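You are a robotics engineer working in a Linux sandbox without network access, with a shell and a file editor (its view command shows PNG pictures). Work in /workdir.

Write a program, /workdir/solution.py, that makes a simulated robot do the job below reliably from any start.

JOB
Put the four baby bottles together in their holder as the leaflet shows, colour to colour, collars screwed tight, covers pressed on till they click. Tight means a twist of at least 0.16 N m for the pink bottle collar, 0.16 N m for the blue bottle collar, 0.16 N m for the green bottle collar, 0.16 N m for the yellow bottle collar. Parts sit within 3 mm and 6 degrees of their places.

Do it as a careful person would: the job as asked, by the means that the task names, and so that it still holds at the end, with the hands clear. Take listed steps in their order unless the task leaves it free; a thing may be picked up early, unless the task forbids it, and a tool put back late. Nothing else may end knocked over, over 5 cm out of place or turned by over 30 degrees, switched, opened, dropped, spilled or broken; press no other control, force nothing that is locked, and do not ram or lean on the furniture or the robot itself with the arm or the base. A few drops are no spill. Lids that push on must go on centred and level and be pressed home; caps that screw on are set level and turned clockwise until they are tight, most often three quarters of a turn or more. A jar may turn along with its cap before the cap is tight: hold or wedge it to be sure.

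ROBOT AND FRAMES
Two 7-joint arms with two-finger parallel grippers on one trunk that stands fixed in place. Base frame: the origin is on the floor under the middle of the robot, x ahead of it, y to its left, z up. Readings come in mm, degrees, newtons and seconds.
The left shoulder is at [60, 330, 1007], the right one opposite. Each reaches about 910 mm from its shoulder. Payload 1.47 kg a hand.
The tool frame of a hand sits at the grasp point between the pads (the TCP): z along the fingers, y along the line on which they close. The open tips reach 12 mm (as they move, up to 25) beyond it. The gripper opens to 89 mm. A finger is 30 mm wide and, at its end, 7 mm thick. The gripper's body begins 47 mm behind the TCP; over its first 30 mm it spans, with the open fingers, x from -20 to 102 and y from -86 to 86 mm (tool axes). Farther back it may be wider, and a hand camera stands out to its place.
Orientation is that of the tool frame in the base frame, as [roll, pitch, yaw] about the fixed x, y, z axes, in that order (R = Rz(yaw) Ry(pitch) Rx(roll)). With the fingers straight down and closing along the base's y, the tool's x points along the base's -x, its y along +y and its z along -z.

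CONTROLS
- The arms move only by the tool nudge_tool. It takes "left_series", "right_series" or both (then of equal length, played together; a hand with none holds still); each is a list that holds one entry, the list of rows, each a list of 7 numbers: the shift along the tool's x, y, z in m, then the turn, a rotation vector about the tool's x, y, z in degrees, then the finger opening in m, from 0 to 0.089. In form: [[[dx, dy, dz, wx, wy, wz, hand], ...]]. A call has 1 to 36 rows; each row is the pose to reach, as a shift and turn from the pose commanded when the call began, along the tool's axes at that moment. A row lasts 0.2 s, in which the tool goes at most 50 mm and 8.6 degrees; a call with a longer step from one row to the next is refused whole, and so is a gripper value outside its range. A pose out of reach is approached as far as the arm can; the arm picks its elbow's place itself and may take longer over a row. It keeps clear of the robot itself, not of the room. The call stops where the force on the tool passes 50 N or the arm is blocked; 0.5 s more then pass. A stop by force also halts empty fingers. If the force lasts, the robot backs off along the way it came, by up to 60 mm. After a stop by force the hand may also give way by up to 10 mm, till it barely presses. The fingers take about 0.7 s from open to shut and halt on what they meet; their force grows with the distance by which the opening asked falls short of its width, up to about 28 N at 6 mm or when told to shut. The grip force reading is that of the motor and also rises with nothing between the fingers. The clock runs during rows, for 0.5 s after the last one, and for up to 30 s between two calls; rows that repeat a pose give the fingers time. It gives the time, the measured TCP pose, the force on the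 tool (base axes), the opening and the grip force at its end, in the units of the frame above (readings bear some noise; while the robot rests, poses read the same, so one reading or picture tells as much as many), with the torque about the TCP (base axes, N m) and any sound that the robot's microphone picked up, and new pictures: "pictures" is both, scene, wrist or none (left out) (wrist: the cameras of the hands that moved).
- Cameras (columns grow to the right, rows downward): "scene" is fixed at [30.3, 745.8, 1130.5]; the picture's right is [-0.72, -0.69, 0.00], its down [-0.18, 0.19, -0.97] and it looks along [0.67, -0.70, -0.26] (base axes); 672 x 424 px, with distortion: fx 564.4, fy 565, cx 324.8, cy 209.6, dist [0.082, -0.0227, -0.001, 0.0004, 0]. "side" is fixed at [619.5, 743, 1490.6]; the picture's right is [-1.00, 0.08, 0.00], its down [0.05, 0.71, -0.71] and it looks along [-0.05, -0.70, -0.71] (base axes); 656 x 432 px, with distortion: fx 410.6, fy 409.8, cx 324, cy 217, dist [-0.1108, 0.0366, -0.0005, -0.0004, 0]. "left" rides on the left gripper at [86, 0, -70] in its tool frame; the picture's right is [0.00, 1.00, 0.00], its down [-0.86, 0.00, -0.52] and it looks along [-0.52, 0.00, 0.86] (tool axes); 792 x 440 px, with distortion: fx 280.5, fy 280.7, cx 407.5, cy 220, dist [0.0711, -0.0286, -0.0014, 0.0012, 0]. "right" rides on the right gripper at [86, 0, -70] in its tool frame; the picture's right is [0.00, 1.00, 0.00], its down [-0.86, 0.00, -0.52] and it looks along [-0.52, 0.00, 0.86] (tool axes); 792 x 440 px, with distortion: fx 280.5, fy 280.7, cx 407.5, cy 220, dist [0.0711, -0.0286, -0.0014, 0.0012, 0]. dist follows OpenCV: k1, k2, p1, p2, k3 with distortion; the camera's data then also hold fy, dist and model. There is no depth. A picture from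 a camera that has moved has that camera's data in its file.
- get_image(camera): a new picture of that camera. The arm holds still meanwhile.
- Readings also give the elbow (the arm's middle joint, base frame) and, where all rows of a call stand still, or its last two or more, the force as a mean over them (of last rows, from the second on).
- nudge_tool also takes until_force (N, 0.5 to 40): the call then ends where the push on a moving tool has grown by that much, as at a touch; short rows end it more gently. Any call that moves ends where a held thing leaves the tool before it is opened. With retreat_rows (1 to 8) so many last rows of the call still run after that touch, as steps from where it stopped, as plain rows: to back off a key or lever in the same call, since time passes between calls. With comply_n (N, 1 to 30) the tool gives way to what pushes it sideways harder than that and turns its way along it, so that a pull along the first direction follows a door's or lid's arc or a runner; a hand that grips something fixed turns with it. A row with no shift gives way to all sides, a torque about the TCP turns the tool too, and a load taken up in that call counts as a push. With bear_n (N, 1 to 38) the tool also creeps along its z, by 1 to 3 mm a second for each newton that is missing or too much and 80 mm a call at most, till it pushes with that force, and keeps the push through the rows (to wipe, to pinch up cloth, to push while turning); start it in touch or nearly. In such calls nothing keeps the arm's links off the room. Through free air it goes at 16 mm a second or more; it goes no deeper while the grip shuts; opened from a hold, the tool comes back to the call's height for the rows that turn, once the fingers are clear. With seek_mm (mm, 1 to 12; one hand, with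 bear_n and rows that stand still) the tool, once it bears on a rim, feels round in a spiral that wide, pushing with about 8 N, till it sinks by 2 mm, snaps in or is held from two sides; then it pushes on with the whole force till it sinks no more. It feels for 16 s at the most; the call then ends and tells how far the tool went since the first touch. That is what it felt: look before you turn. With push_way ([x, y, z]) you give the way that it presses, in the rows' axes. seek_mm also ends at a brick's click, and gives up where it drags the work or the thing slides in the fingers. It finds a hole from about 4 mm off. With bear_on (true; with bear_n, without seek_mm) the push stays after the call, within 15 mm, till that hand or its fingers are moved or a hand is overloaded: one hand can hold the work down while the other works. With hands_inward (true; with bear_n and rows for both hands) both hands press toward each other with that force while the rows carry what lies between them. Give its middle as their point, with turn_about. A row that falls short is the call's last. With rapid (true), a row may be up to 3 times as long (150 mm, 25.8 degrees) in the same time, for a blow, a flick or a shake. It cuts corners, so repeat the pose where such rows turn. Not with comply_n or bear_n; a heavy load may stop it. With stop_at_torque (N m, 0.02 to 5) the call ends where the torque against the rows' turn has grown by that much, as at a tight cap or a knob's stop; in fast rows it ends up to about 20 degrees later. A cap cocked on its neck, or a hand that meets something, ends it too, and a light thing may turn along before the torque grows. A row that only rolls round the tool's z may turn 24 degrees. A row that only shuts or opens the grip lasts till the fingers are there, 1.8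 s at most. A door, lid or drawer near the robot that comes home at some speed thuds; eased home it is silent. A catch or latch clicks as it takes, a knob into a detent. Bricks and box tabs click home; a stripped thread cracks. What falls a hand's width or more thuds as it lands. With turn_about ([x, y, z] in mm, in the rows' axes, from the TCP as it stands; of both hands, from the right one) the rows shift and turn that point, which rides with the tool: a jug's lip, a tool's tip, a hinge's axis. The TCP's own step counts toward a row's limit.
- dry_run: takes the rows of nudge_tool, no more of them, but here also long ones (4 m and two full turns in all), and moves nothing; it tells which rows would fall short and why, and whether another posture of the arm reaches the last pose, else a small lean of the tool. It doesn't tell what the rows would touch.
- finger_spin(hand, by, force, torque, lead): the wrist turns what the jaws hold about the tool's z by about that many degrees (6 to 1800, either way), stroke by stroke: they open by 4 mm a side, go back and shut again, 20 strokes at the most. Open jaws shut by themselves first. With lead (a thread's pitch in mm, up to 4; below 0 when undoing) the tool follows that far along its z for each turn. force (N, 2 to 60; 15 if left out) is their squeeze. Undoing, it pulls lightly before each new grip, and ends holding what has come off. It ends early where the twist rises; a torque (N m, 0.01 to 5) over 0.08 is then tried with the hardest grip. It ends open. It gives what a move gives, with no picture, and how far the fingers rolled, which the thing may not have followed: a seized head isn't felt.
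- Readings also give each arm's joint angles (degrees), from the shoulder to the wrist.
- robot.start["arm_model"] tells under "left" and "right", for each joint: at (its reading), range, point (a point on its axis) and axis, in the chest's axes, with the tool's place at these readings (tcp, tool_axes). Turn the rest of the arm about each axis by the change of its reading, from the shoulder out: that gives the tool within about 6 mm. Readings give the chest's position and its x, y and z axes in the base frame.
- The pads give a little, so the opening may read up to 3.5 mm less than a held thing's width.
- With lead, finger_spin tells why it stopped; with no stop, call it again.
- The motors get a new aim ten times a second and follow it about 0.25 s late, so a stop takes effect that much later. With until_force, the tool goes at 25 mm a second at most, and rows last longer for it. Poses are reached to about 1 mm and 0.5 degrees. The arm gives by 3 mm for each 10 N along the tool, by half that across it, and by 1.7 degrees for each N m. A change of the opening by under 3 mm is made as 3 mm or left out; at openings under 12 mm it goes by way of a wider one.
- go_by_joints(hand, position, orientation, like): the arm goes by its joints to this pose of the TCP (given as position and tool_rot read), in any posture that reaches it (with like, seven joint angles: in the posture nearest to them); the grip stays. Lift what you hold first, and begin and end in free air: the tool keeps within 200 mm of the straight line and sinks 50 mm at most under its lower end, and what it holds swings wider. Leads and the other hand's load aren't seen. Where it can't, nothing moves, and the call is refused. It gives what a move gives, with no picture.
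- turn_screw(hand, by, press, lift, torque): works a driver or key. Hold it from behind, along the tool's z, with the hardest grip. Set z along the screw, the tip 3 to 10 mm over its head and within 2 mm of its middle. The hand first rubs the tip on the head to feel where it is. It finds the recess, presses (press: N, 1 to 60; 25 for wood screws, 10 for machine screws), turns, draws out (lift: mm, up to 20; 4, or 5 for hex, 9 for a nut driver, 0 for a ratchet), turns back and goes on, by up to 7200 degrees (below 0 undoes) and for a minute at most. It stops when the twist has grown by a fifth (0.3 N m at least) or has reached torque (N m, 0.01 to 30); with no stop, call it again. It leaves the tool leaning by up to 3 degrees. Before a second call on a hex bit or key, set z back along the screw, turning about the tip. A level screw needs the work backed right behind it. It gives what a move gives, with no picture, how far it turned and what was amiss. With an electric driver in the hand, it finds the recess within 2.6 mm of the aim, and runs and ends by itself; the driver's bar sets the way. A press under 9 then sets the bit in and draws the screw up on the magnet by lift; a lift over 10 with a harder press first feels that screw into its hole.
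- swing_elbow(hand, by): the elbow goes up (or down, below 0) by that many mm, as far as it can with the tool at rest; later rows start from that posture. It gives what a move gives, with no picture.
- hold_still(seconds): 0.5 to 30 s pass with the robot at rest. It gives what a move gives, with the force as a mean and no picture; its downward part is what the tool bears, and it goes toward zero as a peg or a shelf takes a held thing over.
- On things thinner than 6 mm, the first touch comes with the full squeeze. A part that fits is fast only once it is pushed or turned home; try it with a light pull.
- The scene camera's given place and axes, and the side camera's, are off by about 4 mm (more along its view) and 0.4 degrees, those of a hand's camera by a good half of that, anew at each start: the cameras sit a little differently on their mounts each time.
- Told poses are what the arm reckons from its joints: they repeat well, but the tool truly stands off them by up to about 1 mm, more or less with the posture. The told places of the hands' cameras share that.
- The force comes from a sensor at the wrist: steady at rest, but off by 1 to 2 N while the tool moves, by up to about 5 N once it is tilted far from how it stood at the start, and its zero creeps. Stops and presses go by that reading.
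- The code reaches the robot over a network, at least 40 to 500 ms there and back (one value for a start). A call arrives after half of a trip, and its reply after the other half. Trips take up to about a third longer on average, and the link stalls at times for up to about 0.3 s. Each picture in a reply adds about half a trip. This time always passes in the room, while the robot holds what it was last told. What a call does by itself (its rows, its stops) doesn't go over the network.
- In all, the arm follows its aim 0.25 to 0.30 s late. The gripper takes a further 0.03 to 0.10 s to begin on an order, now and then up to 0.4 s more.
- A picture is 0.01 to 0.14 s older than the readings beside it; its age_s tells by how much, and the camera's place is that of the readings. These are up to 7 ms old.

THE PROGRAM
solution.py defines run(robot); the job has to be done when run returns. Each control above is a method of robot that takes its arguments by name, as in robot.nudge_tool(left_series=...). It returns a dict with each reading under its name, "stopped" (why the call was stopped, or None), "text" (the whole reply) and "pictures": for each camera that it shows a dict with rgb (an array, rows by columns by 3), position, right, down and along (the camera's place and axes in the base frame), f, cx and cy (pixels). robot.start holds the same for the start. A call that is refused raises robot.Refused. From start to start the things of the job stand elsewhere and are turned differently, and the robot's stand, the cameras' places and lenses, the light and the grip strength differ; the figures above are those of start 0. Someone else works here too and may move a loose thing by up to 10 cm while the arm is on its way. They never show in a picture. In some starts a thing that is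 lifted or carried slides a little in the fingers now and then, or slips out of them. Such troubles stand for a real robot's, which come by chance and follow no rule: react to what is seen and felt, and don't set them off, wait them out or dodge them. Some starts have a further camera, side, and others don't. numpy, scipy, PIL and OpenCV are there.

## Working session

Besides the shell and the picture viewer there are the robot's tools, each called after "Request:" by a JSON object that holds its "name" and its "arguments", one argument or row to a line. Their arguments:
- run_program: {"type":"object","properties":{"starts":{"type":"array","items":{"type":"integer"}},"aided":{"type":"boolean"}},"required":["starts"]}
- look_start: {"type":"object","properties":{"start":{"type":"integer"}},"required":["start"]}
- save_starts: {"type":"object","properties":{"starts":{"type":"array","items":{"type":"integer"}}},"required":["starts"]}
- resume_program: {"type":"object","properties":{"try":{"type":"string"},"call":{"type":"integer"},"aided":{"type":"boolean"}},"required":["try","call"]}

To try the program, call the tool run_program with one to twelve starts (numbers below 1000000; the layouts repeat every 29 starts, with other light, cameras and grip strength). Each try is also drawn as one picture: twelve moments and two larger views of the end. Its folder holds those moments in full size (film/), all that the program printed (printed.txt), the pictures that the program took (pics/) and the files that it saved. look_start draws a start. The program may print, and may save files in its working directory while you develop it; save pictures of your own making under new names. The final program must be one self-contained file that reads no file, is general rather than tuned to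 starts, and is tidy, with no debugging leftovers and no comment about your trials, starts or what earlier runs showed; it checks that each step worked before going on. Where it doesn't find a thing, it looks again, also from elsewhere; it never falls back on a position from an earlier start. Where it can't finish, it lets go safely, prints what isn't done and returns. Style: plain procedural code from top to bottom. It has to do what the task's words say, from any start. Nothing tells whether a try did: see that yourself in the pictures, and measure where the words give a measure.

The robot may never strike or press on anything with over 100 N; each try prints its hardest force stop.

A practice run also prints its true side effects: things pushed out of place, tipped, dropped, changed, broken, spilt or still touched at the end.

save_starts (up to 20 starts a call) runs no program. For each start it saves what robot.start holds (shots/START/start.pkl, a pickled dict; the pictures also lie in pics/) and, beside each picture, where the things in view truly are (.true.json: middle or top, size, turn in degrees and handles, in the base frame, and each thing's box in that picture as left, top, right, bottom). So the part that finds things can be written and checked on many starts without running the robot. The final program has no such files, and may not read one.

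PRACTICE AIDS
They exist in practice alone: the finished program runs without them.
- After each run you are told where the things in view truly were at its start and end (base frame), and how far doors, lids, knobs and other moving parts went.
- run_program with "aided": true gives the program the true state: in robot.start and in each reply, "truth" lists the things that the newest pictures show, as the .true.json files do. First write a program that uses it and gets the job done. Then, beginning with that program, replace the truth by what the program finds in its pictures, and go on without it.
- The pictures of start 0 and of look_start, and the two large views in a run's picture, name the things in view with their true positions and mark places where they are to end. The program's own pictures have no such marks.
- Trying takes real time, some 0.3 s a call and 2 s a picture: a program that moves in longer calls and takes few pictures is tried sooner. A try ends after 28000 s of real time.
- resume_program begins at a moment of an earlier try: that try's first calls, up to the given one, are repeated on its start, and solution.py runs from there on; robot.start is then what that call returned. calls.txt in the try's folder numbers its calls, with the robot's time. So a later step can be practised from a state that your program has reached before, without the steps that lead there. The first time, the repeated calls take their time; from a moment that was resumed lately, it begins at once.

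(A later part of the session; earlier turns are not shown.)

```bash
cd /workdir && cat src/parts.py src/scene.py
```

```text
# ---------------------------------------------------------------- seeing the parts

def new_part(kind, foot, colour=None, axis=UP, lowest=-1.):
    """A part's pose; nothing of it under the height lowest is expected to show."""
    return dict(kind=kind, foot=np.array(foot, float), colour=colour, axis=axis, lowest=lowest, squash=np.eye(3))


def resting(kind, place, pitch, heading):
    """A part with its waist over a place on the table, its axis at pitch from upright toward heading."""
    across, up = np.sin(np.radians(pitch)), np.cos(np.radians(pitch))
    axis = turn_z(heading) @ [across, 0, up]
    lowest = min(height * up - radius * across for radius, height, _ in SHAPE[kind]['profile'])
    return new_part(kind, np.r_[place[:2] - WAIST[kind]['height'] * axis[:2], table_height() - lowest], axis=axis)


def upright(part):
    return part['axis'][2] > .9


def middle_of(part):
    return part['foot'] + part['axis'] * (max(part['lowest'], 0) + PART[part['kind']]['tall']) / 2


def swung(part, degrees):
    """The part, turned about the upright line through its middle."""
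    middle = middle_of(part)
    return dict(part, foot=middle + turn_z(degrees) @ (part['foot'] - middle), axis=turn_z(degrees) @ part['axis'])


def frame_of(axis):
    """A rotation whose z is the given axis."""
    across = np.cross(axis, [1, 0, 0] if abs(axis[0]) < .9 else [0, 1, 0])
    across /= np.linalg.norm(across)
    return np.column_stack([across, np.cross(axis, across), axis])


def unhidden(profile, points, eye):
    """Which points of a part's skin its own body leaves in view of the eye; all in the part's frame."""
    rays = (eye - points) / np.linalg.norm(eye - points, axis=1, keepdims=True)
    probes = points[:, None] + rays[:, None] * np.geomspace(1.5, 90, 18)[:, None]
    heights = np.maximum.accumulate(profile[:, 1]) + np.arange(len(profile)) * 1e-6
    radii = np.interp(probes[..., 2], heights, profile[:, 0], 0, 0)
    inside = (np.hypot(probes[..., 0], probes[..., 1]) < radii - .4) & (probes[..., 2] > .2) & (probes[..., 2] < heights[-1] - .2)
    return ~inside.any(1)


def appearance(view, part):
    """How a part shows in a view: outline points with their edge directions and lengths, and points that bear its colour."""
    shape, frame = SHAPE[part['kind']], part['squash'] @ frame_of(part['axis'])
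    profile, eye = np.array(shape['profile'], float), np.linalg.solve(frame, view['eye'] - part['foot'])
    distance, toward = np.hypot(*eye[:2]) + 1e-6, np.arctan2(eye[1], eye[0])
    slants = np.diff(profile[:, :2], axis=0)
    angles = toward + np.arange(28) * np.pi / 14
    rings = np.column_stack([np.cos(angles), np.sin(angles), 0 * angles])
    facing = slants[:, 1:] * (rings @ eye - profile[:-1, :1]) - slants[:, :1] * (eye[2] - profile[:-1, 1:2])
    facing /= np.linalg.norm(slants, axis=1)[:, None] * np.linalg.norm(eye)
    points, tangents, skin = [], [], [np.zeros((0, 3))]
    for i, (radius, height, line) in enumerate(profile[:-1]):
        if i:
            shown = rings[np.maximum(facing[i - 1], facing[i]) > 0 if line else facing[i - 1] * facing[i] < 0]
            points.append(shown * radius + height * UP)
            tangents.append(np.cross(UP, shown) * radius * np.pi / 14)
        count = int(np.linalg.norm(slants[i]) / 4) + 1
        for r, z in profile[i, :2] + slants[i] * (np.arange(count)[:, None] + .5) / count:
            if shape['painted'][0] < z < shape['painted'][1] and (r > 13 or slants[i, 1]):
                skin.append(rings[facing[i] > .25] * r + z * UP)
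            cosine = (r + slants[i, 0] * (eye[2] - z) / slants[i, 1]) / distance if slants[i, 1] else 2
            if abs(cosine) < 1:
                sides = toward + np.array([1, -1]) * np.arccos(cosine)
                outward = np.column_stack([np.cos(sides), np.sin(sides), [0, 0]])
                points.append(outward * r + z * UP)
                tangents.append((outward * slants[i, 0] + slants[i, 1] * UP) / count)
    points, tangents, skin = np.concatenate(points), np.concatenate(tangents), np.concatenate(skin)
    shown = unhidden(profile, points, eye) & (points[:, 2] >= part['lowest'])
    points, tangents = points[shown] @ frame.T + part['foot'], tangents[shown] @ frame.T
    skin = skin[unhidden(profile, skin, eye) & (skin[:, 2] >= part['lowest'])] @ frame.T + part['foot']
    steps = project(view, points + tangents / 2) - project(view, points - tangents / 2)
    doubled = 2 * np.arctan2(steps[:, 0], -steps[:, 1])
    return points, np.column_stack([np.cos(doubled), np.sin(doubled)]), np.linalg.norm(steps, axis=1), skin


def grid(reach, step, ways=np.eye(3)[:2]):
    """Shifts within a square or cube, along the given directions."""
    ticks = np.arange(-round(reach / step), round(reach / step) + 1) * step
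    return np.array(list(product(ticks, repeat=len(ways)))) @ ways


def match(views, part, shifts):
    """For each shift of a part: how well the edges in the views follow its outline; near 1 where it is, near 0 elsewhere."""
    fit, seen = np.zeros(len(shifts)), .25 * len(views) ** .5
    for view in views:
        if np.all(np.abs(project(view, middle_of(part)) - view['middle']) < view['middle'] + 30):
            points, directions, lengths, _ = appearance(view, part)
            moved = points + shifts[:, None]
            pixels = project(view, moved)
            weights = in_sight(view, moved, pixels) * lengths / (lengths.sum() + 1e-6)
            fit, seen = fit + ((sample(view['edges'], pixels) * directions).sum(2) * weights).sum(1), seen + weights.sum(1)
    return fit / seen


def home_in(views, part, reach, ways=np.eye(3)[:2]):
    """The part, shifted by up to reach mm to where its outline fits best, with that fit."""
    pixel = min(np.linalg.norm(view['eye'] - middle_of(part)) / view['focal'][0] for view in views)
    for step in (1.6 * pixel, .4 * pixel):
        shifts = grid(reach, step, ways)
        fits = match(views, part, shifts)
        part, reach = dict(part, foot=part['foot'] + shifts[fits.argmax()], fit=fits.max()), 1.3 * step
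    return part


def tint_of(views, part):
    """The middle colour of a part's skin, measured from white; zero if it isn't in sight."""
    values = [np.zeros(3)] * 2
    for view in views:
        skin = appearance(view, part)[3]
        pixels = project(view, skin)
        values += list(sample(view['log'], pixels)[in_sight(view, skin, pixels)] - S['white'][view['hand']])
    return np.median(np.array(values) @ TINT_AXES.T, axis=0)


def for_kind(view, kind):
    """The view as it suits a kind of part: for a teat, without the edges that touch neither its colour nor deep shade."""
    if kind != 'teat':
        return view
    tint = (view['log'] - S['white'][view['hand']]) @ TINT_AXES.T
    near = (tint[..., :2] @ turn_z(TEAT_HUE)[:2, 0] > .2) | (tint[..., 2] < -1.5)
    return dict(view, edges=view['edges'] * cv2.dilate(near.astype(np.uint8), np.ones((5, 5), np.uint8))[..., None])


def find_held(view, part):
    """The part between the pads, where it may have slid by up to 10 mm."""
    sight = middle_of(part) - view['eye']
    sight /= np.linalg.norm(sight)
    closing = view['tool'][1][:, 1]
    ways = np.array([np.cross(closing, sight), 2.5 * sight, closing / 2])
    views, shift = [for_kind(view, part['kind'])], np.zeros(3)
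    for reach, step, count in ((10, .5, 2), (2, .4, 3), (.4, .1, 3)):
        shifts = shift + grid(reach, step, ways[:count])
        shifts = shifts[np.linalg.norm(shifts, axis=1) < 10]
        fits = match(views, part, shifts)
        shift = shifts[np.argmax(fits - .015 * np.linalg.norm(shifts, axis=1))]
    return dict(part, foot=part['foot'] + shift, fit=fits.max())

# ---------------------------------------------------------------- what is on the table

def table_height():
    return S['holder'][2] - HOLDER_HEIGHT


def on_holder(points, margin=0):
    local = (np.asarray(points)[..., :2] - S['holder'][:2]) @ turn_z(S['holder'][3])[:2, :2]
    return np.all(np.abs(local - HOLDER_MIDDLE) < HOLDER_HALF + margin, axis=-1)


def name_colour(views, part):
    """Give a part the colour that it shows; False if no part of its kind looks like that."""
    red, yellow, _ = tint_of(views, part)
    hue, strength = np.degrees(np.arctan2(yellow, red)), np.hypot(red, yellow)
    if part['kind'] == 'vent':
        return strength < .2
    if part['kind'] == 'teat':
        return abs(hue - TEAT_HUE) < 12 and (.25 if upright(part) else .18) < strength < .55
    misses = {colour: abs((hue - HUE[colour] + 180) % 360 - 180) for colour in COLOURS}
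    part['colour'] = min(misses, key=misses.get)
    return part['kind'] == 'bottle' or (misses[part['colour']] < 30 and strength > (.21 if part['kind'] == 'collar' else .08))


def fit_peaks(views, part, low, high):
    """Where between two corners a part of this kind and attitude may be."""
    middle = np.r_[(low + high) / 2, middle_of(part)[2]]
    step = 2.4 * min(np.linalg.norm(view['eye'] - middle) / view['focal'][0] for view in views)
    shifts = grid(10 * step, step)
    xs, ys = (np.arange(a + 10 * step, b + 10 * step, 21 * step) for a, b in zip(low, high))
    fits = np.block([[match(views, dict(part, foot=np.array([x, y, part['foot'][2]])), shifts).reshape(21, 21) for y in ys] for x in xs])
    peaks = np.argwhere((fits == maximum_filter(fits, int(24 / step))) & (fits > .5 * PART[part['kind']]['least_fit']))
    return [dict(part, foot=np.r_[low + peak * step, part['foot'][2]], fit=fits[tuple(peak)]) for peak in peaks]


def merit(part):
    return part['fit'] / PART[part['kind']]['least_fit']


def find_standing(views, low, high, kind):
    """The parts of a kind that seem to stand between two corners, off the holder."""
    model = new_part(kind, [0, 0, table_height() + PART[kind]['stand']], lowest=PART[kind]['hidden'])
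    peaks = [part for part in fit_peaks(views, model, low, high) if not on_holder(part['foot'], 8)]
    found = [home_in(views, part, 4) for part in sorted(peaks, key=merit)[-12:]]
    return [part for part in found if merit(part) > 1 and name_colour(views, part)]


def find_fallen(views, low, high, kind, posts):
    """The parts of a kind that seem to lie on their sides or tops between two corners, beside what the posts enclose."""
    views, found = [for_kind(view, kind) for view in views], []
    for pitch in PART[kind]['fallen']:
        headings, turns = (range(0, 360, 24), range(-12, 13, 4)) if pitch < 180 else ([0], [0])
        peaks = [part for heading in headings for part in fit_peaks(views, resting(kind, low, pitch, heading), low, high)]
        peaks = [part for part in peaks if post_distances(middle_of(part)[None], posts)[0].min() > 2]
        found += [max((home_in(views, swung(part, turn), 4) for turn in turns), key=merit) for part in sorted(peaks, key=merit)[-16:]]
    return [part for part in found if merit(part) > 1 and name_colour(views, part)]


def sort_out(parts):
    """Of parts in the order of their likelihood: the first at each place, as far as such a part is missing."""
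    places, kept = [], []
    for part in parts:
        if all(np.linalg.norm(middle_of(part)[:2] - place) > 30 for place in places):
            places.append(middle_of(part)[:2])
            if (part['kind'], part['colour']) in missing_parts(kept) and inside_table(places[-1], S['outline']) > 0:
                kept.append(part)
    return kept


def map_table(views, low, high):
    """The table's outline, and upright cylinders (x, y, radius, top) wherever something other than the holder covers it."""
    cells = np.stack(np.meshgrid(*(np.arange(a, b, 8.) for a, b in zip(low, high)), [table_height()], indexing='ij'), -1)[:, :, 0]

    def tints(points):
        for view in views:
            pixels = project(view, points)
            yield (sample(view['log'], pixels) - S['white'][view['hand']]) @ TINT_AXES.T, in_sight(view, points, pixels)

    near = on_holder(cells, 130) & ~on_holder(cells, 10)
    bare = np.median(np.concatenate([tint[seen & near] for tint, seen in tints(cells)]), axis=0)
    tops = np.full(cells.shape[:2], CLUTTER_HEIGHT)
    for height in (45, 30, 15, 0):
        for tint, seen in tints(cells + height * UP):
            tops[seen & (np.linalg.norm((tint - bare) * [1, 1, .06], axis=-1) < .085)] = height
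    pieces, _ = label(binary_opening(tops == 0, np.ones((2, 2))))
    table = pieces == np.bincount(pieces[near & (pieces > 0)]).argmax()
    outline = ConvexHull(cells[table][:, :2]).equations
    covered = (tops > 0) & (inside_table(cells, outline) > 6) & ~on_holder(cells, 6)
    return outline, np.column_stack([cells[covered][:, :2], np.full(covered.sum(), 6), table_height() + tops[covered]])


def inside_table(points, outline):
    """How far points lie inside the table's outline."""
    return -(np.asarray(points)[..., :2] @ outline[:, :2].T + outline[:, 2]).max(-1)


def posts_of(part):
    """Upright cylinders (x, y, radius, top) that enclose a part."""
    lean = np.hypot(*part['axis'][:2])
    return [(*(part['foot'] + height * part['axis'])[:2], radius, (part['foot'] + height * part['axis'])[2] + radius * lean)
            for radius, height in SHAPE[part['kind']]['rings']]


def in_plain_view(view, part, others):
    """Whether a view would show a part whole, with neither the fingers nor other parts in front of it."""
    points = appearance(view, part)[0][::4]
    rays = points[:, None] + (view['eye'] - points)[:, None] * np.linspace(.05, .7, 14)[:, None]
    posts = [post for other in others if other is not part for post in posts_of(other)]
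    hidden = (clearances(rays.reshape(-1, 3), posts) < 0).reshape(len(points), -1).any(1)
    return np.mean(in_sight(view, points, project(view, points)) & ~hidden) > .85


def known_parts():
    return S['loose'] + [part for stack in S['stacks'].values() for part in stack]


def holder_posts():
    places = [(x, y, 20) for x in (-35, -7, 22) for y in np.linspace(-143, 143, 19)]
    places += [(*HOLDER_MIDDLE + (HOLDER_HALF - 4) * corner, 6) for corner in product((1, -1), repeat=2)]
    return [(*holder_frame(S['holder'], (x, y))[:2], radius, S['holder'][2]) for x, y, radius in places]


def obstacles(without=None, near=None):
    """Everything on the table as upright cylinders, or those within 330 mm of a place."""
    posts = np.vstack([holder_posts(), *(posts_of(part) for part in known_parts() if part is not without), S['clutter']])
    return posts if near is None else posts[np.linalg.norm(posts[:, :2] - near[:2], axis=1) < 330]


def seen_again(views, part, reach, least=1):
    """The part where the views show it, within reach mm of where it was; None if it isn't there. One view can't tell its height."""
    found = home_in([for_kind(view, part['kind']) for view in views], part, reach, np.eye(3)[:min(len(views) + 1, 3)])
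    if merit(found) > least and (part['kind'] != 'teat' or name_colour(views, found)):
        return found
    return None


def seat_for(kind, colour):
    """Where a part's foot belongs: over the middle of its well, or over the bottle as it stands there."""
    stack = S['stacks'][colour]
    middle = holder_frame(S['holder'], (0, WELL_PLACES[S['wells'].index(colour)]))
    if stack:
        middle = stack[ORDER.index('collar') if len(stack) > 3 else 0]['foot']
    return np.r_[middle[:2], table_height() + PART[kind]['seat']]


def seated_part(kind, colour):
    return new_part(kind, seat_for(kind, colour), None if kind in PLAIN else colour, lowest=PART[kind]['sunk'])


def read_stack(views, colour):
    """Bring the note of a bottle's parts in line with the topmost one that the views show; what is fastened stays."""
    stack = S['stacks'][colour]
    fastened = max((level for level, part in enumerate(stack, 1) if part.get('fast')), default=0)
    for level in range(min(len(stack) + 1, len(ORDER)), fastened, -1):
        found = seen_again(views, seated_part(ORDER[level - 1], colour), 6, .8 if level == len(stack) else 1)
        if found:
            stack[:] = (stack + [found])[:level]
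            return
    if fastened or len(stack) == 1:
        del stack[fastened:]


def missing_parts(found=()):
    """Kind and colour of each part that is neither put on nor among those found."""
    missing = [(kind, None if kind in PLAIN else colour) for colour, stack in S['stacks'].items() for kind in ORDER[len(stack):]]
    for part in found:
        missing.remove((part['kind'], part['colour']))
    return missing


def find_loose(views, low, high):
    """The parts that wait on the table. Where one doesn't stand as last noted, it is also looked for lying down."""
    found = [part for kind in {kind for kind, _ in missing_parts()} for part in find_standing(views, low, high, kind)]
    noted = [part for part in S['loose'] if upright(part)] if 'fixtures' in S else found
    settled = [part for part in sort_out(sorted(found, key=merit, reverse=True))
               if any(old['kind'] == part['kind'] and np.linalg.norm(old['foot'] - part['foot']) < 6 for old in noted)]
    posts = np.vstack([holder_posts(), *map(posts_of, settled), S.get('fixtures', S['clutter'])])
    found += [part for kind in {kind for kind, _ in missing_parts(settled)} for part in find_fallen(views, low, high, kind, posts)]
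    return sort_out(settled + sorted(found, key=merit, reverse=True))


def survey():
    """Look over the whole table with both hands and note anew where everything is."""
    middle, views = S['holder'][:3] - HOLDER_HEIGHT * UP, []
    for hand in sorted(HANDS, key=lambda hand: hand != S['busy']):
        side = np.sign(S['shoulder'][hand][1])
        for ahead, aside, turn in ((10, 90, 0), (-10, 290, 0), (-130, 290, 15), (-130, 60, -15)):
            views.append(look_at(hand, middle + [ahead, side * aside, 0], 290, side * turn))
    low, high = middle[:2] - [320, 500], middle[:2] + [190, 500]
    S['outline'], S['clutter'] = map_table(views, low, high)
    for colour in COLOURS:
        read_stack(views, colour)
    S['loose'], S['fresh'] = find_loose(views, low, high), True
    on_table = [post for part in S['loose'] if part['kind'] != 'vent' or not upright(part) for post in posts_of(part)]
    S['clutter'] = S['clutter'][post_distances(S['clutter'], on_table)[0].min(1) > 10]
    S.setdefault('fixtures', S['clutter'])
```

```bash
cd /workdir && cat src/plan.py src/handle.py src/debug.py; cat tmp/tr.sh
```

```text
# ---------------------------------------------------------------- choosing moves

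def hold_worth(hand, part, yaw, lean, grip, posts):
    """How good a hold is: less where it is cramped, twisted or was tried in vain; -inf if it touches or can't be lifted over everything."""
    position, rotation = hold_pose(part, yaw, lean, grip)
    lift = max(S['tallest'] + 10 - part['foot'][2], 0)
    if min(spare_reach(hand, position + height * UP, rotation) for height in (0, lift)) < RESERVE:
        return -np.inf
    spaces = clearances(gripper_points(grip['open']) @ rotation.T + position, posts)
    vain = sum(np.linalg.norm(position - there) < 25 and np.trace(rotation.T @ turned) > 2.88 for there, turned in S['vain'])
    cost = np.sum(np.maximum(1 - spaces / 10, 0) ** 2) + abs(yaw - bearing(hand, part['foot'])) / 40 + 3 * vain
    return -cost if spaces.min() > .5 else -np.inf


def best_yaw(hand, part, lean, posts):
    """The worth and the yaw of the best hold on a standing part."""
    options = [(-np.inf, 0)]
    for turn in sorted(range(-90, 91, 15), key=abs):
        yaw = bearing(hand, part['foot']) + turn
        if max(options)[0] < -abs(turn) / 40:
            options.append((hold_worth(hand, part, yaw, lean, GRIP[part['kind']], posts), yaw))
    return max(options)


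def best_of(plans):
    return max((plan for plan in plans if plan and plan['worth'] > -np.inf), key=lambda plan: plan['worth'], default=None)


def plan_move(part, goal, without):
    """The best hand, yaws and lean to take a standing part and leave it with its foot at goal; None if there is no way."""
    ends = [(dict(part, foot=foot), obstacles(without, foot)) for foot in (part['foot'], goal)]
    plans = []
    for hand, lean in product(HANDS, range(14, 43, 2)):
        (first, take_yaw), (last, leave_yaw) = (best_yaw(hand, end, lean, posts) for end, posts in ends)
        worth = first + last - lean / 10 - .3 * (hand != S['busy']) - np.linalg.norm(goal - part['foot']) / 400
        plans.append(dict(worth=worth, hand=hand, part=part, grip=GRIP[part['kind']], take=(take_yaw, lean), leave=(leave_yaw, lean), goal=goal))
    return best_of(plans)


def free_spots(part, count):
    """Places on the table with room for a part, the roomiest and most central first."""
    radius = PART[part['kind']]['radius']
    spots = S['holder'][:3] - [140, 0, HOLDER_HEIGHT] + grid(400, 10)
    spots = spots[(inside_table(spots, S['outline']) > radius + 20) & (spots[:, 0] < S['holder'][0] + 40)]
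    room = post_distances(spots, obstacles(part))[0].min(1)
    chosen = []
    for i in np.argsort(np.abs(spots[:, 1]) / 12 - np.minimum(room, radius + 50)):
        if len(chosen) < count and room[i] > radius + 8 and all(np.linalg.norm(spots[i] - spot) > 45 for spot in chosen):
            chosen.append(spots[i])
    return chosen


def plan_relay(part, goal):
    """A move to a free place from where a standing part gets to its goal."""
    plans = []
    for spot in free_spots(part, 10):
        first, second = plan_move(part, spot, part), plan_move(dict(part, foot=spot), goal, part)
        if first and second:
            plans.append(dict(first, worth=first['worth'] + second['worth']))
    return best_of(plans)


def waist_holds(part, without):
    """The best hold by the waist (worth, yaw, lean) for each hand and each slant that the part can have in it."""
    posts, holds = obstacles(without, part['foot']), {}
    pitch, heading = np.degrees([np.arccos(part['axis'][2]), np.arctan2(part['axis'][1], part['axis'][0])])
    for hand, turn, slant in product(HANDS, range(-90, 91, 15), range(-180, 180, 10)):
        yaw = heading + 15 * round((bearing(hand, part['foot']) - heading) / 15) + turn
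        along, across, _ = part['axis'] @ turn_z(yaw)
        lean = (slant - (180 if pitch > 150 else np.sign(along) * min(pitch, 90)) + 180) % 360 - 180
        if abs(across) < .33 and -40 <= lean <= 60:
            worth = hold_worth(hand, part, yaw, lean, WAIST[part['kind']], posts) - 3 * abs(across) - abs(lean - 20) / 40
            if worth > holds.get((hand, slant), [-np.inf])[0]:
                holds[hand, slant] = worth, yaw, lean
    return holds


def has_room(part, without):
    posts = np.array(posts_of(part))
    room = np.minimum(post_distances(posts, obstacles(without))[0].min(1), inside_table(posts, S['outline']))
    return np.all(room > posts[:, 2] + 8)


def plan_righting(part, goal):
    """The first of the fewest moves that set a fallen part upright: on the table, or a vent at its goal.

    A move keeps the part's slant in the hand, so the search goes back from the upright part over the ways that it can lie."""
    kind, own, spots = part['kind'], waist_holds(part, part), free_spots(part, 16)
    later = None
    for pitch in [0] + PART[kind]['fallen']:
        places = [resting(kind, spot, pitch, heading) for spot in spots for heading in range(0, 360, 30 if pitch % 180 else 360)]
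        places = [new_part(kind, goal)] if (kind, pitch) == ('vent', 0) else [place for place in places if has_room(place, part)]
        ends = {}
        for place in places:
            holds = waist_holds(place, part)
            onward = max((holds[key][0] + later[key][0] for key in holds.keys() & later), default=-np.inf) if pitch else 0
            for key, (worth, yaw, lean) in holds.items():
                if worth + onward > ends.get(key, [-np.inf])[0]:
                    ends[key] = worth + onward, (yaw, lean), place['foot']
        plans = [dict(worth=own[key][0] + ends[key][0], hand=key[0], part=part, grip=WAIST[kind],
                      take=own[key][1:], leave=ends[key][1], goal=ends[key][2]) for key in own.keys() & ends]
        if plans:
            return best_of(plans)
        later = ends
    return None


def plan_clearing(part):
    """As a last resort, a move that takes the nearest standing neighbour away from a part."""
    def distance(place):
        return np.linalg.norm((place - middle_of(part))[:2])

    for other in sorted(S['loose'], key=lambda other: distance(other['foot'])):
        if other is not part and other['kind'] != 'vent' and upright(other) and distance(other['foot']) < 110:
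            plan = best_of(plan_move(other, spot, other) for spot in free_spots(other, 12) if distance(spot) > 160)
            if plan:
                return dict(plan, worth=plan['worth'] + 5 * POOR)
    return None


def plan_step(kind, colour):
    """The move that brings the next part onto a bottle or nearer to it; a vent may come from a bottle that the other arm can serve anew."""
    S['tallest'], goal = obstacles()[:, 3].max(), seat_for(kind, colour)
    parts = [part for part in S['loose'] if part['kind'] == kind and part['colour'] in (None, colour)]
    plan = best_of(plan_move(part, goal, part) for part in parts if upright(part))
    if kind != 'vent' and (plan is None or plan['worth'] < POOR):
        plan = best_of([plan] + [plan_relay(part, goal) for part in parts if upright(part)])
    plan = plan or best_of(plan_righting(part, goal) for part in parts if not upright(part))
    if kind == 'vent' and parts and plan is None:
        plan = best_of(plan_move(stack[-1], goal, stack[-1]) for stack in S['stacks'].values() if len(stack) == 2)
    return plan or best_of(map(plan_clearing, parts))

# ---------------------------------------------------------------- taking and leaving parts

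def neighbours_in_place(view, part):
    """Whether the loose parts round a part are still where they were, as far as the view shows them."""
    return all(seen_again([view], other, 6) for other in S['loose']
               if other is not part and np.linalg.norm((other['foot'] - part['foot'])[:2]) < 190 and in_plain_view(view, other, known_parts()))


def forget(part):
    for parts in (S['loose'], *S['stacks'].values()):
        parts[:] = [other for other in parts if other is not part]


def holding(hand, grip):
    return grip['gaps'][0] < reading(hand, 'finger_gap') < grip['gaps'][1]


def in_tool_frame(hand, part):
    """A part that the pads have centred between them, in the tool's frame."""
    position, rotation = measured(hand)
    axis, height = part['axis'] @ rotation * [1, 0, 1], part['grip']['height']
    axis /= np.linalg.norm(axis)
    return dict(part, foot=(part['foot'] + height * part['axis'] - position) @ rotation * [1, 0, 1] - height * axis, axis=axis)


def in_base_frame(hand, load):
    """The part in the hand, squashed as the grip squashes it."""
    position, rotation = measured(hand)
    dent = 1 - reading(hand, 'finger_gap') / load['grip']['soft'] if 'soft' in load['grip'] else 0
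    return dict(load, foot=position + rotation @ load['foot'], axis=rotation @ load['axis'],
                squash=np.eye(3) - dent * np.outer(rotation[:, 1], rotation[:, 1]))


def take(hand, part, yaw, lean, grip):
    """Grip a part after two looks at it. Returns it in the tool's frame, or None."""
    view = look(hand, way_over(hand, hold_pose(part, yaw, np.clip(lean, 14, 42), grip))[:2], opening=89)
    found = seen_again([view], part, 12)
    if not found or not (S['fresh'] or neighbours_in_place(view, part)):
        return None
    S['fresh'], pose = False, hold_pose(found, yaw, lean, grip)
    over = max(post[3] for post in posts_of(found)) + 14 - (gripper_points(grip['width']) @ pose[1].T + pose[0])[:, 2].min()
    stay(hand, opening=grip['open'])
    view = look(hand, way_over(hand, raised(pose, over))[1:])
    if in_plain_view(view, part, known_parts()):
        found = seen_again([view], found, 10)
    if not found:
        return None
    pose = hold_pose(found, yaw, lean, grip)
    if np.linalg.norm((pose[0] - S['aim'][hand][0])[:2]) > 1.5:
        move(hand, [raised(pose, over)])
    if move(hand, [pose], step=8, until_force=6) or measured(hand)[0][2] < pose[0][2] + 3:
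        stay(hand, opening=0)
        if holding(hand, grip):
            forget(part)
            return in_tool_frame(hand, dict(found, grip=grip))
        stay(hand, opening=grip['open'])
    move(hand, [raised(pose, over)])
    return None


def hand_and_load(load):
    """Points on the outline of the hand and of what it holds, in the tool's frame."""
    circle = np.array([[0, 0, 0]] + [turn_z(angle)[:, 0] for angle in range(0, 360, 30)])
    hull = np.concatenate([circle * radius + height * UP for radius, height in SHAPE[load['kind']]['rings']])
    return np.vstack([gripper_points(load['grip']['width']), hull @ frame_of(load['axis']).T + load['foot']])


def rise_needed(pose, load, posts):
    """How much higher than at a pose the hand has to be, to keep itself and its load 8 mm from everything."""
    points = hand_and_load(load) @ pose[1].T + pose[0]
    aside, above = post_distances(points, posts)
    return max(0, 8 - min(above[aside < 8].min(initial=8), points[:, 2].min() - table_height()))


def carry_way(hand, load, goal):
    """Poses from the hand to over a goal pose, on a straight line that is arched over what stands in the way."""
    poses, posts = [S['aim'][hand]] + [within_reach(hand, *pose) for pose in poses_between(S['aim'][hand], goal, 14)], obstacles()
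    heights = maximum_filter(np.array([pose[0][2] + rise_needed(pose, load, posts) for pose in poses]), 3)
    heights = np.minimum(np.maximum.accumulate(heights), np.maximum.accumulate(heights[::-1])[::-1])
    for i in range(len(heights) - 2, -1, -1):
        heights[i] = max(heights[i], heights[i + 1] - 14)
    return [raised(pose, height - pose[0][2]) for pose, height in zip(poses, heights)]


def pose_with(load, foot, rotation):
    """The tool pose that puts the load's foot at a place."""
    return foot - rotation @ load['foot'], rotation


def hover_over(load, foot, rotation):
    pose = pose_with(load, foot, rotation)
    return raised(pose, rise_needed(pose, load, obstacles()))


def bring_near(hand, load, foot, rotation):
    """Carry the load to just short of a place and see how it now sits in the fingers. Returns it, None if it is lost, and the view."""
    hover = hover_over(load, foot, rotation)
    short = hover[0] - 40 * outward(hand, foot), rotation
    for _ in range(2):
        view = look(hand, carry_way(hand, load, short), step=25)
        if not holding(hand, load['grip']):
            return None, view
        if np.linalg.norm((measured(hand)[0] - short[0])[:2]) < 15:
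            break
        move(hand, way_over(hand, short)[:2], step=25)
    found = find_held(view, in_base_frame(hand, load))
    return (in_tool_frame(hand, found) if merit(found) > .8 else load), view


def lower(hand, load, foot, rotation):
    """Let the load down over a place till it touches. Returns by how much it then stands too high; inf if it didn't get there."""
    pose = pose_with(load, foot, rotation)
    move(hand, carry_way(hand, load, hover_over(load, foot, rotation)), step=25)
    if np.linalg.norm((measured(hand)[0] - pose[0])[:2]) > 5:
        return np.inf
    move(hand, [raised(pose, -8)], step=4, until_force=3)
    return measured(hand)[0][2] - pose[0][2]


def seat_load(hand, load, foot, rotation, seek):
    """Let the load into its seat, feeling seek mm round for it if it stops on a rim; False if it doesn't get there."""
    high = lower(hand, load, foot, rotation)
    slack = PART[load['kind']]['slack']
    if .7 * slack < high < np.inf and load['kind'] != 'teat' and holding(hand, load['grip']):
        stay(hand, 3, bear_n=7, seek_mm=seek)
        high = measured(hand)[0][2] - pose_with(load, foot, rotation)[0][2]
    return -6 < high < slack and holding(hand, load['grip'])


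def let_go(hand, grip, part):
    """Open the fingers, rise, and look for the part that they held; None if it isn't about there."""
    stay(hand, opening=grip['open'])
    view = look(hand, [raised(S['aim'][hand], PART[part['kind']]['tall'] - grip['height'] + 44)])
    return seen_again([view], part, 12)


def set_down(hand, load, foot, rotation):
    """Leave the load on the table with its foot over a place."""
    foot = np.r_[foot[:2], table_height() - ((hand_and_load(load) - load['foot']) @ rotation[2]).min()]
    for _ in range(3):
        if not holding(hand, load['grip']) or lower(hand, load, foot, rotation) < 8:
            break
    stay(hand, opening=load['grip']['open'])
    move(hand, [raised(S['aim'][hand], 70)])


def put_aside(hand, load):
    """Leave the load on a free place of the table, with the hand leaning as it does."""
    yaw, lean = yaw_and_lean(S['aim'][hand][1])
    options = [(-99, yaw, in_base_frame(hand, load)['foot'])]
    options += [(*best_yaw(hand, new_part(load['kind'], spot), lean, obstacles(near=spot)), spot) for spot in free_spots(load, 16)]
    _, yaw, spot = max(options, key=lambda option: option[0])
    set_down(hand, load, spot, attitude(yaw, lean))

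import pickle as _pickle, time as _time
_LOG = []
def _print(*a, **k):
    with open('trace.txt', 'a') as f: f.write(' '.join(str(x) for x in a) + '\n')
def _short(x):
    if isinstance(x, dict):
        if 'worth' in x: return 'plan %s %s %s w%.1f take %.0f/%.0f leave %.0f/%.0f' % (x['hand'], _short(x['part']), _short(x['goal']), x['worth'], *x['take'], *x['leave'])
        if 'kind' in x: return '%s/%s%s%s%s' % (x['kind'], (x['colour'] or '')[:2], _short(x['foot']), '' if x['axis'][2] > .999 else 'ax' + _short(x['axis'] * 10), ' f%.2f' % x['fit'] if 'fit' in x else '')
        return '{}'
    if isinstance(x, np.ndarray): return '(' + ' '.join(('%.2f' if np.abs(x).max() < .6 else '%.1f') % v for v in x.ravel()[:6]) + ')' if x.ndim else '%.1f' % x
    if isinstance(x, (list, tuple)): return '[' + ', '.join(_short(v) for v in x[:6]) + ']'
    if isinstance(x, float): return '%.2f' % x
    return str(x)
def _true(part):
    names = dict(bottle='baby bottle', vent='vent', teat='bottle teat', collar='collar', cover='cover')
    ts = [t for t in S.get('truth', []) if names[part['kind']] in t['name'] and (part['colour'] or '') in t['name']]
    if not ts: return ''
    mid = part['foot'] + part['axis'] * PART[part['kind']]['tall'] / 2
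    t = min(ts, key=lambda t: np.linalg.norm(t['centre'] - mid))
    return ' T%s t%s' % (_short(mid - t['centre']), t['tilt'])
def _trace(name, args=(), hand=True):
    f = globals()[name]
    def g(*a, **k):
        r = f(*a, **k); h = S['busy'] or 'left'
        extra = ' gap %.1f F%s' % (reading(h, 'finger_gap'), _short(force(h))) if hand else ''
        out = r[0] if name == 'bring_near' else r
        if isinstance(out, dict) and 'kind' in out: extra += _true(in_base_frame(h, out) if name in ('take', 'bring_near') else out)
        _print('%d %.0f' % (S.get('calls', 0), S['reply']['time_s']), name, *[_short(a[i]) for i in args], '->', _short(out) + extra, S['heard'][-30:] if name in ('press', 'seat_load', 'screw_tight') else '', flush=True)
        return r
    globals()[name] = g
for _n, _a, _h in (('feel_holder', (0,), 1), ('plan_step', (0, 1), 0), ('take', (), 1), ('bring_near', (), 1), ('lower', (), 1), ('seat_load', (), 1), ('let_go', (), 0), ('neighbours_in_place', (), 0),
                   ('stroke', (1,), 1), ('screw_tight', (), 0), ('press', (3,), 1), ('press_top', (), 1), ('set_down', (2,), 0), ('put_aside', (), 0), ('put_on', (), 0)):
    _trace(_n, _a, _h)
_send, _make_view, _survey, _run, _seen_again = send, make_view, survey, run, seen_again
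def send(hand, rows, **o):
    r = _send(hand, rows, **o); S['calls'] = S.get('calls', 2) + 1
    if S['reply'].get('truth'): S['truth'] = S['reply']['truth']
    st = S['reply']['stopped']
    for l in S['reply']['text'].split('\n'):
        if 'out of reach' in l: _print('   SHORT', S['calls'], l[:200], reading(hand, 'joint angles').round().tolist())
    if st and not ('until_force' in o and 'force on the tool changed' in st): _print('   STOP', S['calls'], st[:150], _short(measured(hand)[0]), _short(force(hand)), S['heard'][-40:])
    return r
def make_view(hand, picture, tool, gap):
    import sys
    pic = dict(picture); pic['png'] = cv2.imencode('.png', np.asarray(pic.pop('rgb'))[:, :, ::-1])[1]
    v = _make_view(hand, picture, tool, gap); v['n'] = len(_LOG)
    _LOG.append(dict(tag=sys._getframe(2).f_code.co_name + '/' + sys._getframe(3).f_code.co_name, hand=hand, pic=pic, truth=S['reply'].get('truth'), pose=tool, gap=gap, time=S['reply']['time_s'], call=S.get('calls'),
                     state=_pickle.dumps({k: v for k, v in S.items() if k not in ('robot', 'reply', 'truth')})))
    return v
def seen_again(views, part, reach, least=1):
    r = _seen_again(views, part, reach, least)
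    if r is None and len(views) == 1: _print('   UNSEEN pic', views[0]['n'], _short(part), '->', _short(home_in([for_kind(v, part['kind']) for v in views], part, reach)))
    return r
def survey():
    t = _time.process_time(); _survey()
    _print('%d %.0f' % (S.get('calls', 0), S['reply']['time_s']), 'SURVEY pic', len(_LOG), 'cpu %.0f' % (_time.process_time() - t), len(S['loose']), 'loose of', len(missing_parts()), {c: len(s) for c, s in S['stacks'].items()}, 'holder', _short(S['holder']), 'bias', _short(S['bias']['right']))
    _print('    LOOSE', *[_short(p) for p in sorted(S['loose'], key=lambda p: ORDER.index(p['kind']))])
_unfold = unfold
def unfold(hand):
    j = reading(hand, 'joint angles').round().tolist(); r = _unfold(hand); S['calls'] = S.get('calls', 0) + 1
    _print('   unfold', S['calls'], hand, r, j)
    return r
def run(robot):
    try: _run(robot)
    finally: _pickle.dump(_LOG, open('log.pkl', 'wb'))

_twist, _land = twist, land_on_ledge
def _angles(foot):
    ts = [t for t in S['reply'].get('truth') or [] if np.linalg.norm(np.array(t['centre'][:2]) - foot[:2]) < 12 and ('collar' in t['name'] or 'baby' in t['name'])]
    return ' '.join('%s%.0f/z%.0f/t%s' % ('C' if 'collar' in t['name'] else 'B', t['yaw'], t['centre'][2], t['tilt']) for t in ts)
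def twist(hand, foot, rest):
    r = _twist(hand, foot, rest)
    if _angles(foot) and r > .1: _print('      tw %.2f gap %.1f F%s' % (r, reading(hand, 'finger_gap'), _short(force(hand))), _angles(foot))
    return r
def land_on_ledge(hand, foot, yaw, lean):
    r = _land(hand, foot, yaw, lean)
    if not r[0]: _print('   NO LEDGE', _short(foot), 'gap %.1f' % reading(hand, 'finger_gap'), _angles(foot))
    return r
#!/bin/sh
grep -v "LOOSE\|neighbours_in_place -> True\|feel_holder" /workdir/runs/$1/trace.txt | sed "s/ holder (.*//; s/'//g" | cut -c1-${2:-190}
```

```bash
cd /workdir && ls runs | tail -15; for d in runs/035*; do echo == $d; grep -h "screw_tight\|press\|STOP\|NO LEDGE" $d/trace.txt | sed "s/'//g" | cut -c1-150 | grep -v "press \[20, 27\] -> True" | awk '{print}' | head -20; done | head -150
```

```text
032_start59
033_start60
034_start44
035_start63
035_start64
035_start65
035_start66
035_start67
035_start68
035_start69
035_start70
035_start71
035_start72
035_start73
035_start74
== runs/035_start63
250 583 screw_tight -> True 
353 790 screw_tight -> True 
454 976 screw_tight -> True 
556 1178 screw_tight -> True 
== runs/035_start64
250 598 screw_tight -> True 
363 810 screw_tight -> True 
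   STOP 450 stopped in row 3 (left hand): the force on the tool passed its limit at 61 N (the readings are from after the stop); the commanded pose is
476 1038 screw_tight -> True 
577 1227 screw_tight -> True 
== runs/035_start65
   STOP 35 stopped in row 3 (left hand): it sank and bears again, or is held from two sides; the commanded pose is now the measured one (751.7 -13.0 8
264 684 screw_tight -> True 
366 886 screw_tight -> True 
469 1103 screw_tight -> True 
   STOP 561 stopped in row 1 (left hand): the held thing left the tool; the commanded pose is now the measured one (753.5 66.0 884.9) (0.10 -0.20 0.30
575 1308 screw_tight -> True 
   STOP 581 stopped in row 7 (left hand): the held thing left the tool; the commanded pose is now the measured one (655.3 -64.9 807.1) (0.30 0.20 0.00
== runs/035_start66
250 571 screw_tight -> True 
352 754 screw_tight -> True 
   STOP 427 stopped in row 4 (left hand): the force on the tool passed its limit at 50 N (the readings are from after the stop); the commanded pose is
453 932 screw_tight -> True 
   STOP 529 stopped in row 4 (left hand): the force on the tool passed its limit at 50 N (the readings are from after the stop); the commanded pose is
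555 1129 screw_tight -> True 
== runs/035_start67
262 642 screw_tight -> True 
365 862 screw_tight -> True 
478 1095 screw_tight -> True 
580 1306 screw_tight -> True 
== runs/035_start68
250 588 screw_tight -> True 
353 797 screw_tight -> True 
467 1025 screw_tight -> True 
   STOP 549 stopped in row 1 (left hand): the held thing left the tool; the commanded pose is now the measured one (753.6 67.6 885.2) (-0.20 0.40 0.30
574 1238 screw_tight -> True 
== runs/035_start69
   STOP 69 stopped in row 3 (left hand): it sank and bears again, or is held from two sides; the commanded pose is now the measured one (747.7 222.4 8
   STOP 190 stopped in row 1 (left hand): the held thing left the tool; the commanded pose is now the measured one (754.1 224.3 889.5) (-0.3 -0.3 0.8)
270 696 screw_tight -> True 
383 916 screw_tight -> True 
510 1175 screw_tight -> True 
611 1370 screw_tight -> True 
== runs/035_start70
250 640 screw_tight -> True 
352 855 screw_tight -> True 
   STOP 429 stopped in row 4 (left hand): the force on the tool passed its limit at 50 N (the readings are from after the stop); the commanded pose is
455 1084 screw_tight -> True 
556 1293 screw_tight -> True 
== runs/035_start71
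264 688 screw_tight -> True 
   STOP 302 stopped in row 1 (right hand): the held thing left the tool; the commanded pose is now the measured one (754.8 -11.8 889.6) (-0.1 -0.2 1.0
   STOP 307 stopped in row 1 (right hand): the held thing left the tool; the commanded pose is now the measured one (753.6 -11.0 889.8) (0.0 -0.1 0.8)
   STOP 312 stopped in row 1 (right hand): the held thing left the tool; the commanded pose is now the measured one (754.0 -11.8 889.7) (0.0 0.0 0.7) 
   NO LEDGE (752.7 -12.6 842.2) gap 41.6 B-140/z794/t0
405 965 screw_tight -> True 
508 1184 screw_tight -> True 
610 1398 screw_tight -> True 
== runs/035_start72
250 631 screw_tight -> True 
352 839 screw_tight -> True 
455 1060 screw_tight -> True 
557 1276 screw_tight -> True 
== runs/035_start73
   STOP 103 stopped in row 5 (right hand): the held thing left the tool; the commanded pose is now the measured one (797.7 -231.7 900.4) (-0.10 -0.10 
267 648 screw_tight -> True 
369 834 screw_tight -> False 
470 1020 screw_tight -> True 
571 1205 screw_tight -> True 
== runs/035_start74
262 667 screw_tight -> True 
   STOP 269 stopped in row 15 (left hand): the held thing left the tool; the commanded pose is now the measured one (670.6 186.0 892.0) (-0.20 0.10 0.
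395 995 screw_tight -> True 
497 1212 screw_tight -> True 
599 1429 screw_tight -> True 
```

```bash
cd /workdir && sh tmp/tr.sh 035_start73 170 | awk '$1>=255 && $1<=380 || /^ +tw/' | sed -n 1,90p | grep -v "^ *tw" | head -50; echo; grep -n "STOP 450" -B6 -A8 runs/035_start64/trace.txt | cut -c1-330
```

```text
265 645 stroke (751.7 -12.8 833.3) -> (0.27 0.35 0.36 0.28) gap 55.6 F(0.30 -0.50 0.00) 
267 648 let_go -> collar/ye(753.6 -12.0 833.9) f0.78 
267 648 screw_tight -> True 
267 648 plan_step collar pink -> plan left collar/pi(584.5 70.8 741.4) f1.23 (753.5 221.4 838.9) w-2.3 take -26/14 leave -9/14 
273 663 take -> collar/pi(-5.7 0.0 26.7)ax(2.4 -0.0 -9.7) f1.09 gap 46.7 F(0.20 -0.30 -0.10) T(1.2 -0.8 1.4) t0 
274 668 bring_near -> collar/pi(-5.7 0.0 26.7)ax(2.4 -0.0 -9.7) f0.97 gap 46.7 F(0.00 0.00 0.00) T(1.4 -0.3 1.4) t0 
276 674 lower -> 0.30 gap 46.7 F(0.1 -0.4 0.9) 
276 674 seat_load -> True gap 46.7 F(0.1 -0.4 0.9) 
278 676 let_go -> collar/pi(753.2 220.7 838.9) f1.03 T(1.2 -0.3 0.9) t0 
278 676 put_on -> True 
290 699 stroke (753.2 220.7 838.0) -> (0.03 0.03 0.04 0.05) gap 55.9 F(0.10 0.30 0.10) 
301 718 stroke (753.2 220.7 837.0) -> (0.01 0.02 0.03 0.04) gap 56.4 F(0.2 -0.6 0.4) 
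312 737 stroke (753.2 220.7 836.1) -> (0.01 0.04 -0.05 0.05) gap 55.9 F(0.8 -0.2 0.3) 
323 756 stroke (753.2 220.7 835.7) -> (0.01 0.01 0.03 0.06) gap 55.9 F(0.30 -0.10 0.00) 
334 775 stroke (753.2 220.7 834.8) -> (-0.02 0.01 0.02 0.03) gap 55.9 F(0.30 0.30 0.00) 
345 794 stroke (753.2 220.7 834.0) -> (0.01 0.03 0.05 0.07) gap 55.9 F(0.50 0.10 0.00) 
356 813 stroke (753.2 220.7 833.4) -> (0.04 0.05 0.08 0.32) gap 55.9 F(0.10 0.10 0.00) 
367 832 stroke (753.2 220.7 836.7) -> (0.33 0.20 0.27 0.33) gap 55.9 F(0.20 0.20 0.10) 
369 834 let_go -> collar/pi(753.7 222.1 836.7) f0.76 T(1.7 -0.9 3.7) t0 
369 834 screw_tight -> False 
369 834 plan_step collar green -> plan left collar/gr(553.6 -20.1 741.4) f1.14 (752.4 64.8 838.9) w-2.0 take -35/14 leave -21/14 
374 845 take -> collar/gr(-6.2 0.0 27.6)ax(2.4 -0.0 -9.7) f0.97 gap 48.1 F(0.00 -0.30 0.10) 
375 850 bring_near -> collar/gr(-6.2 0.0 27.3)ax(2.4 0.0 -9.7) f0.95 gap 48.1 F(0.00 0.00 0.00) 
377 856 lower -> 0.52 gap 48.1 F(0.40 -0.10 0.30) 
377 856 seat_load -> True gap 48.1 F(0.40 -0.10 0.30) 
379 859 let_go -> collar/gr(752.8 65.0 838.9) f0.95 
379 859 put_on -> True 

162-389 882 stroke (751.0 143.0 836.9) -> (0.03 0.07 0.07 0.04) gap 55.5 F(0.20 0.10 0.20) 
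163-400 902 stroke (751.0 143.0 836.2) -> (0.03 0.05 0.04 0.02) gap 55.5 F(-0.10 0.20 0.30) 
164-411 922 stroke (751.0 143.0 835.6) -> (0.03 0.06 0.04 0.04) gap 56.1 F(0.10 0.30 0.50) 
165-422 942 stroke (751.0 143.0 834.7) -> (0.04 0.06 0.06 0.06) gap 56.1 F(0.20 -0.10 0.30) 
166-433 961 stroke (751.0 143.0 834.0) -> (0.05 0.07 0.05 0.05) gap 56.1 F(-0.30 0.10 0.20) 
167-444 981 stroke (751.0 143.0 833.3) -> (0.05 0.06 0.07 0.08) gap 56.4 F(0.30 0.00 0.20) 
168:   STOP 450 stopped in row 3 (left hand): the force on the tool passed its limit at 61 N (the readings are from after the stop); the commanded pose is now the mea (755.4 143.3 878.2) (-2.6 -0.1 2.6) 
169-452 996 stroke (751.0 143.0 832.7) -> () gap 56.4 F(-0.20 -0.10 -0.20) 
170-      tw 0.13 gap 41.7 F(-5.8 1.8 30.5) B-128/z794/t0 C17/z845/t0
171-      tw 0.32 gap 41.7 F(-7.2 3.5 32.6) B-145/z794/t0 C-4/z845/t0
172-463 1016 stroke (751.0 143.0 832.5) -> (0.05 0.07 0.13 0.32) gap 56.1 F(0.10 0.00 0.50) 
173-      tw 0.23 gap 42.0 F(-6.8 3.9 31.1) B-167/z794/t1 C-26/z845/t1
174-      tw 0.26 gap 42.0 F(-8.0 4.5 31.0) B173/z794/t1 C-48/z845/t1
175-      tw 0.32 gap 42.0 F(-7.6 3.7 32.1) B151/z794/t1 C-70/z845/t1
176-      tw 0.28 gap 42.0 F(-5.4 3.8 32.4) B129/z794/t0 C-92/z845/t0
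```

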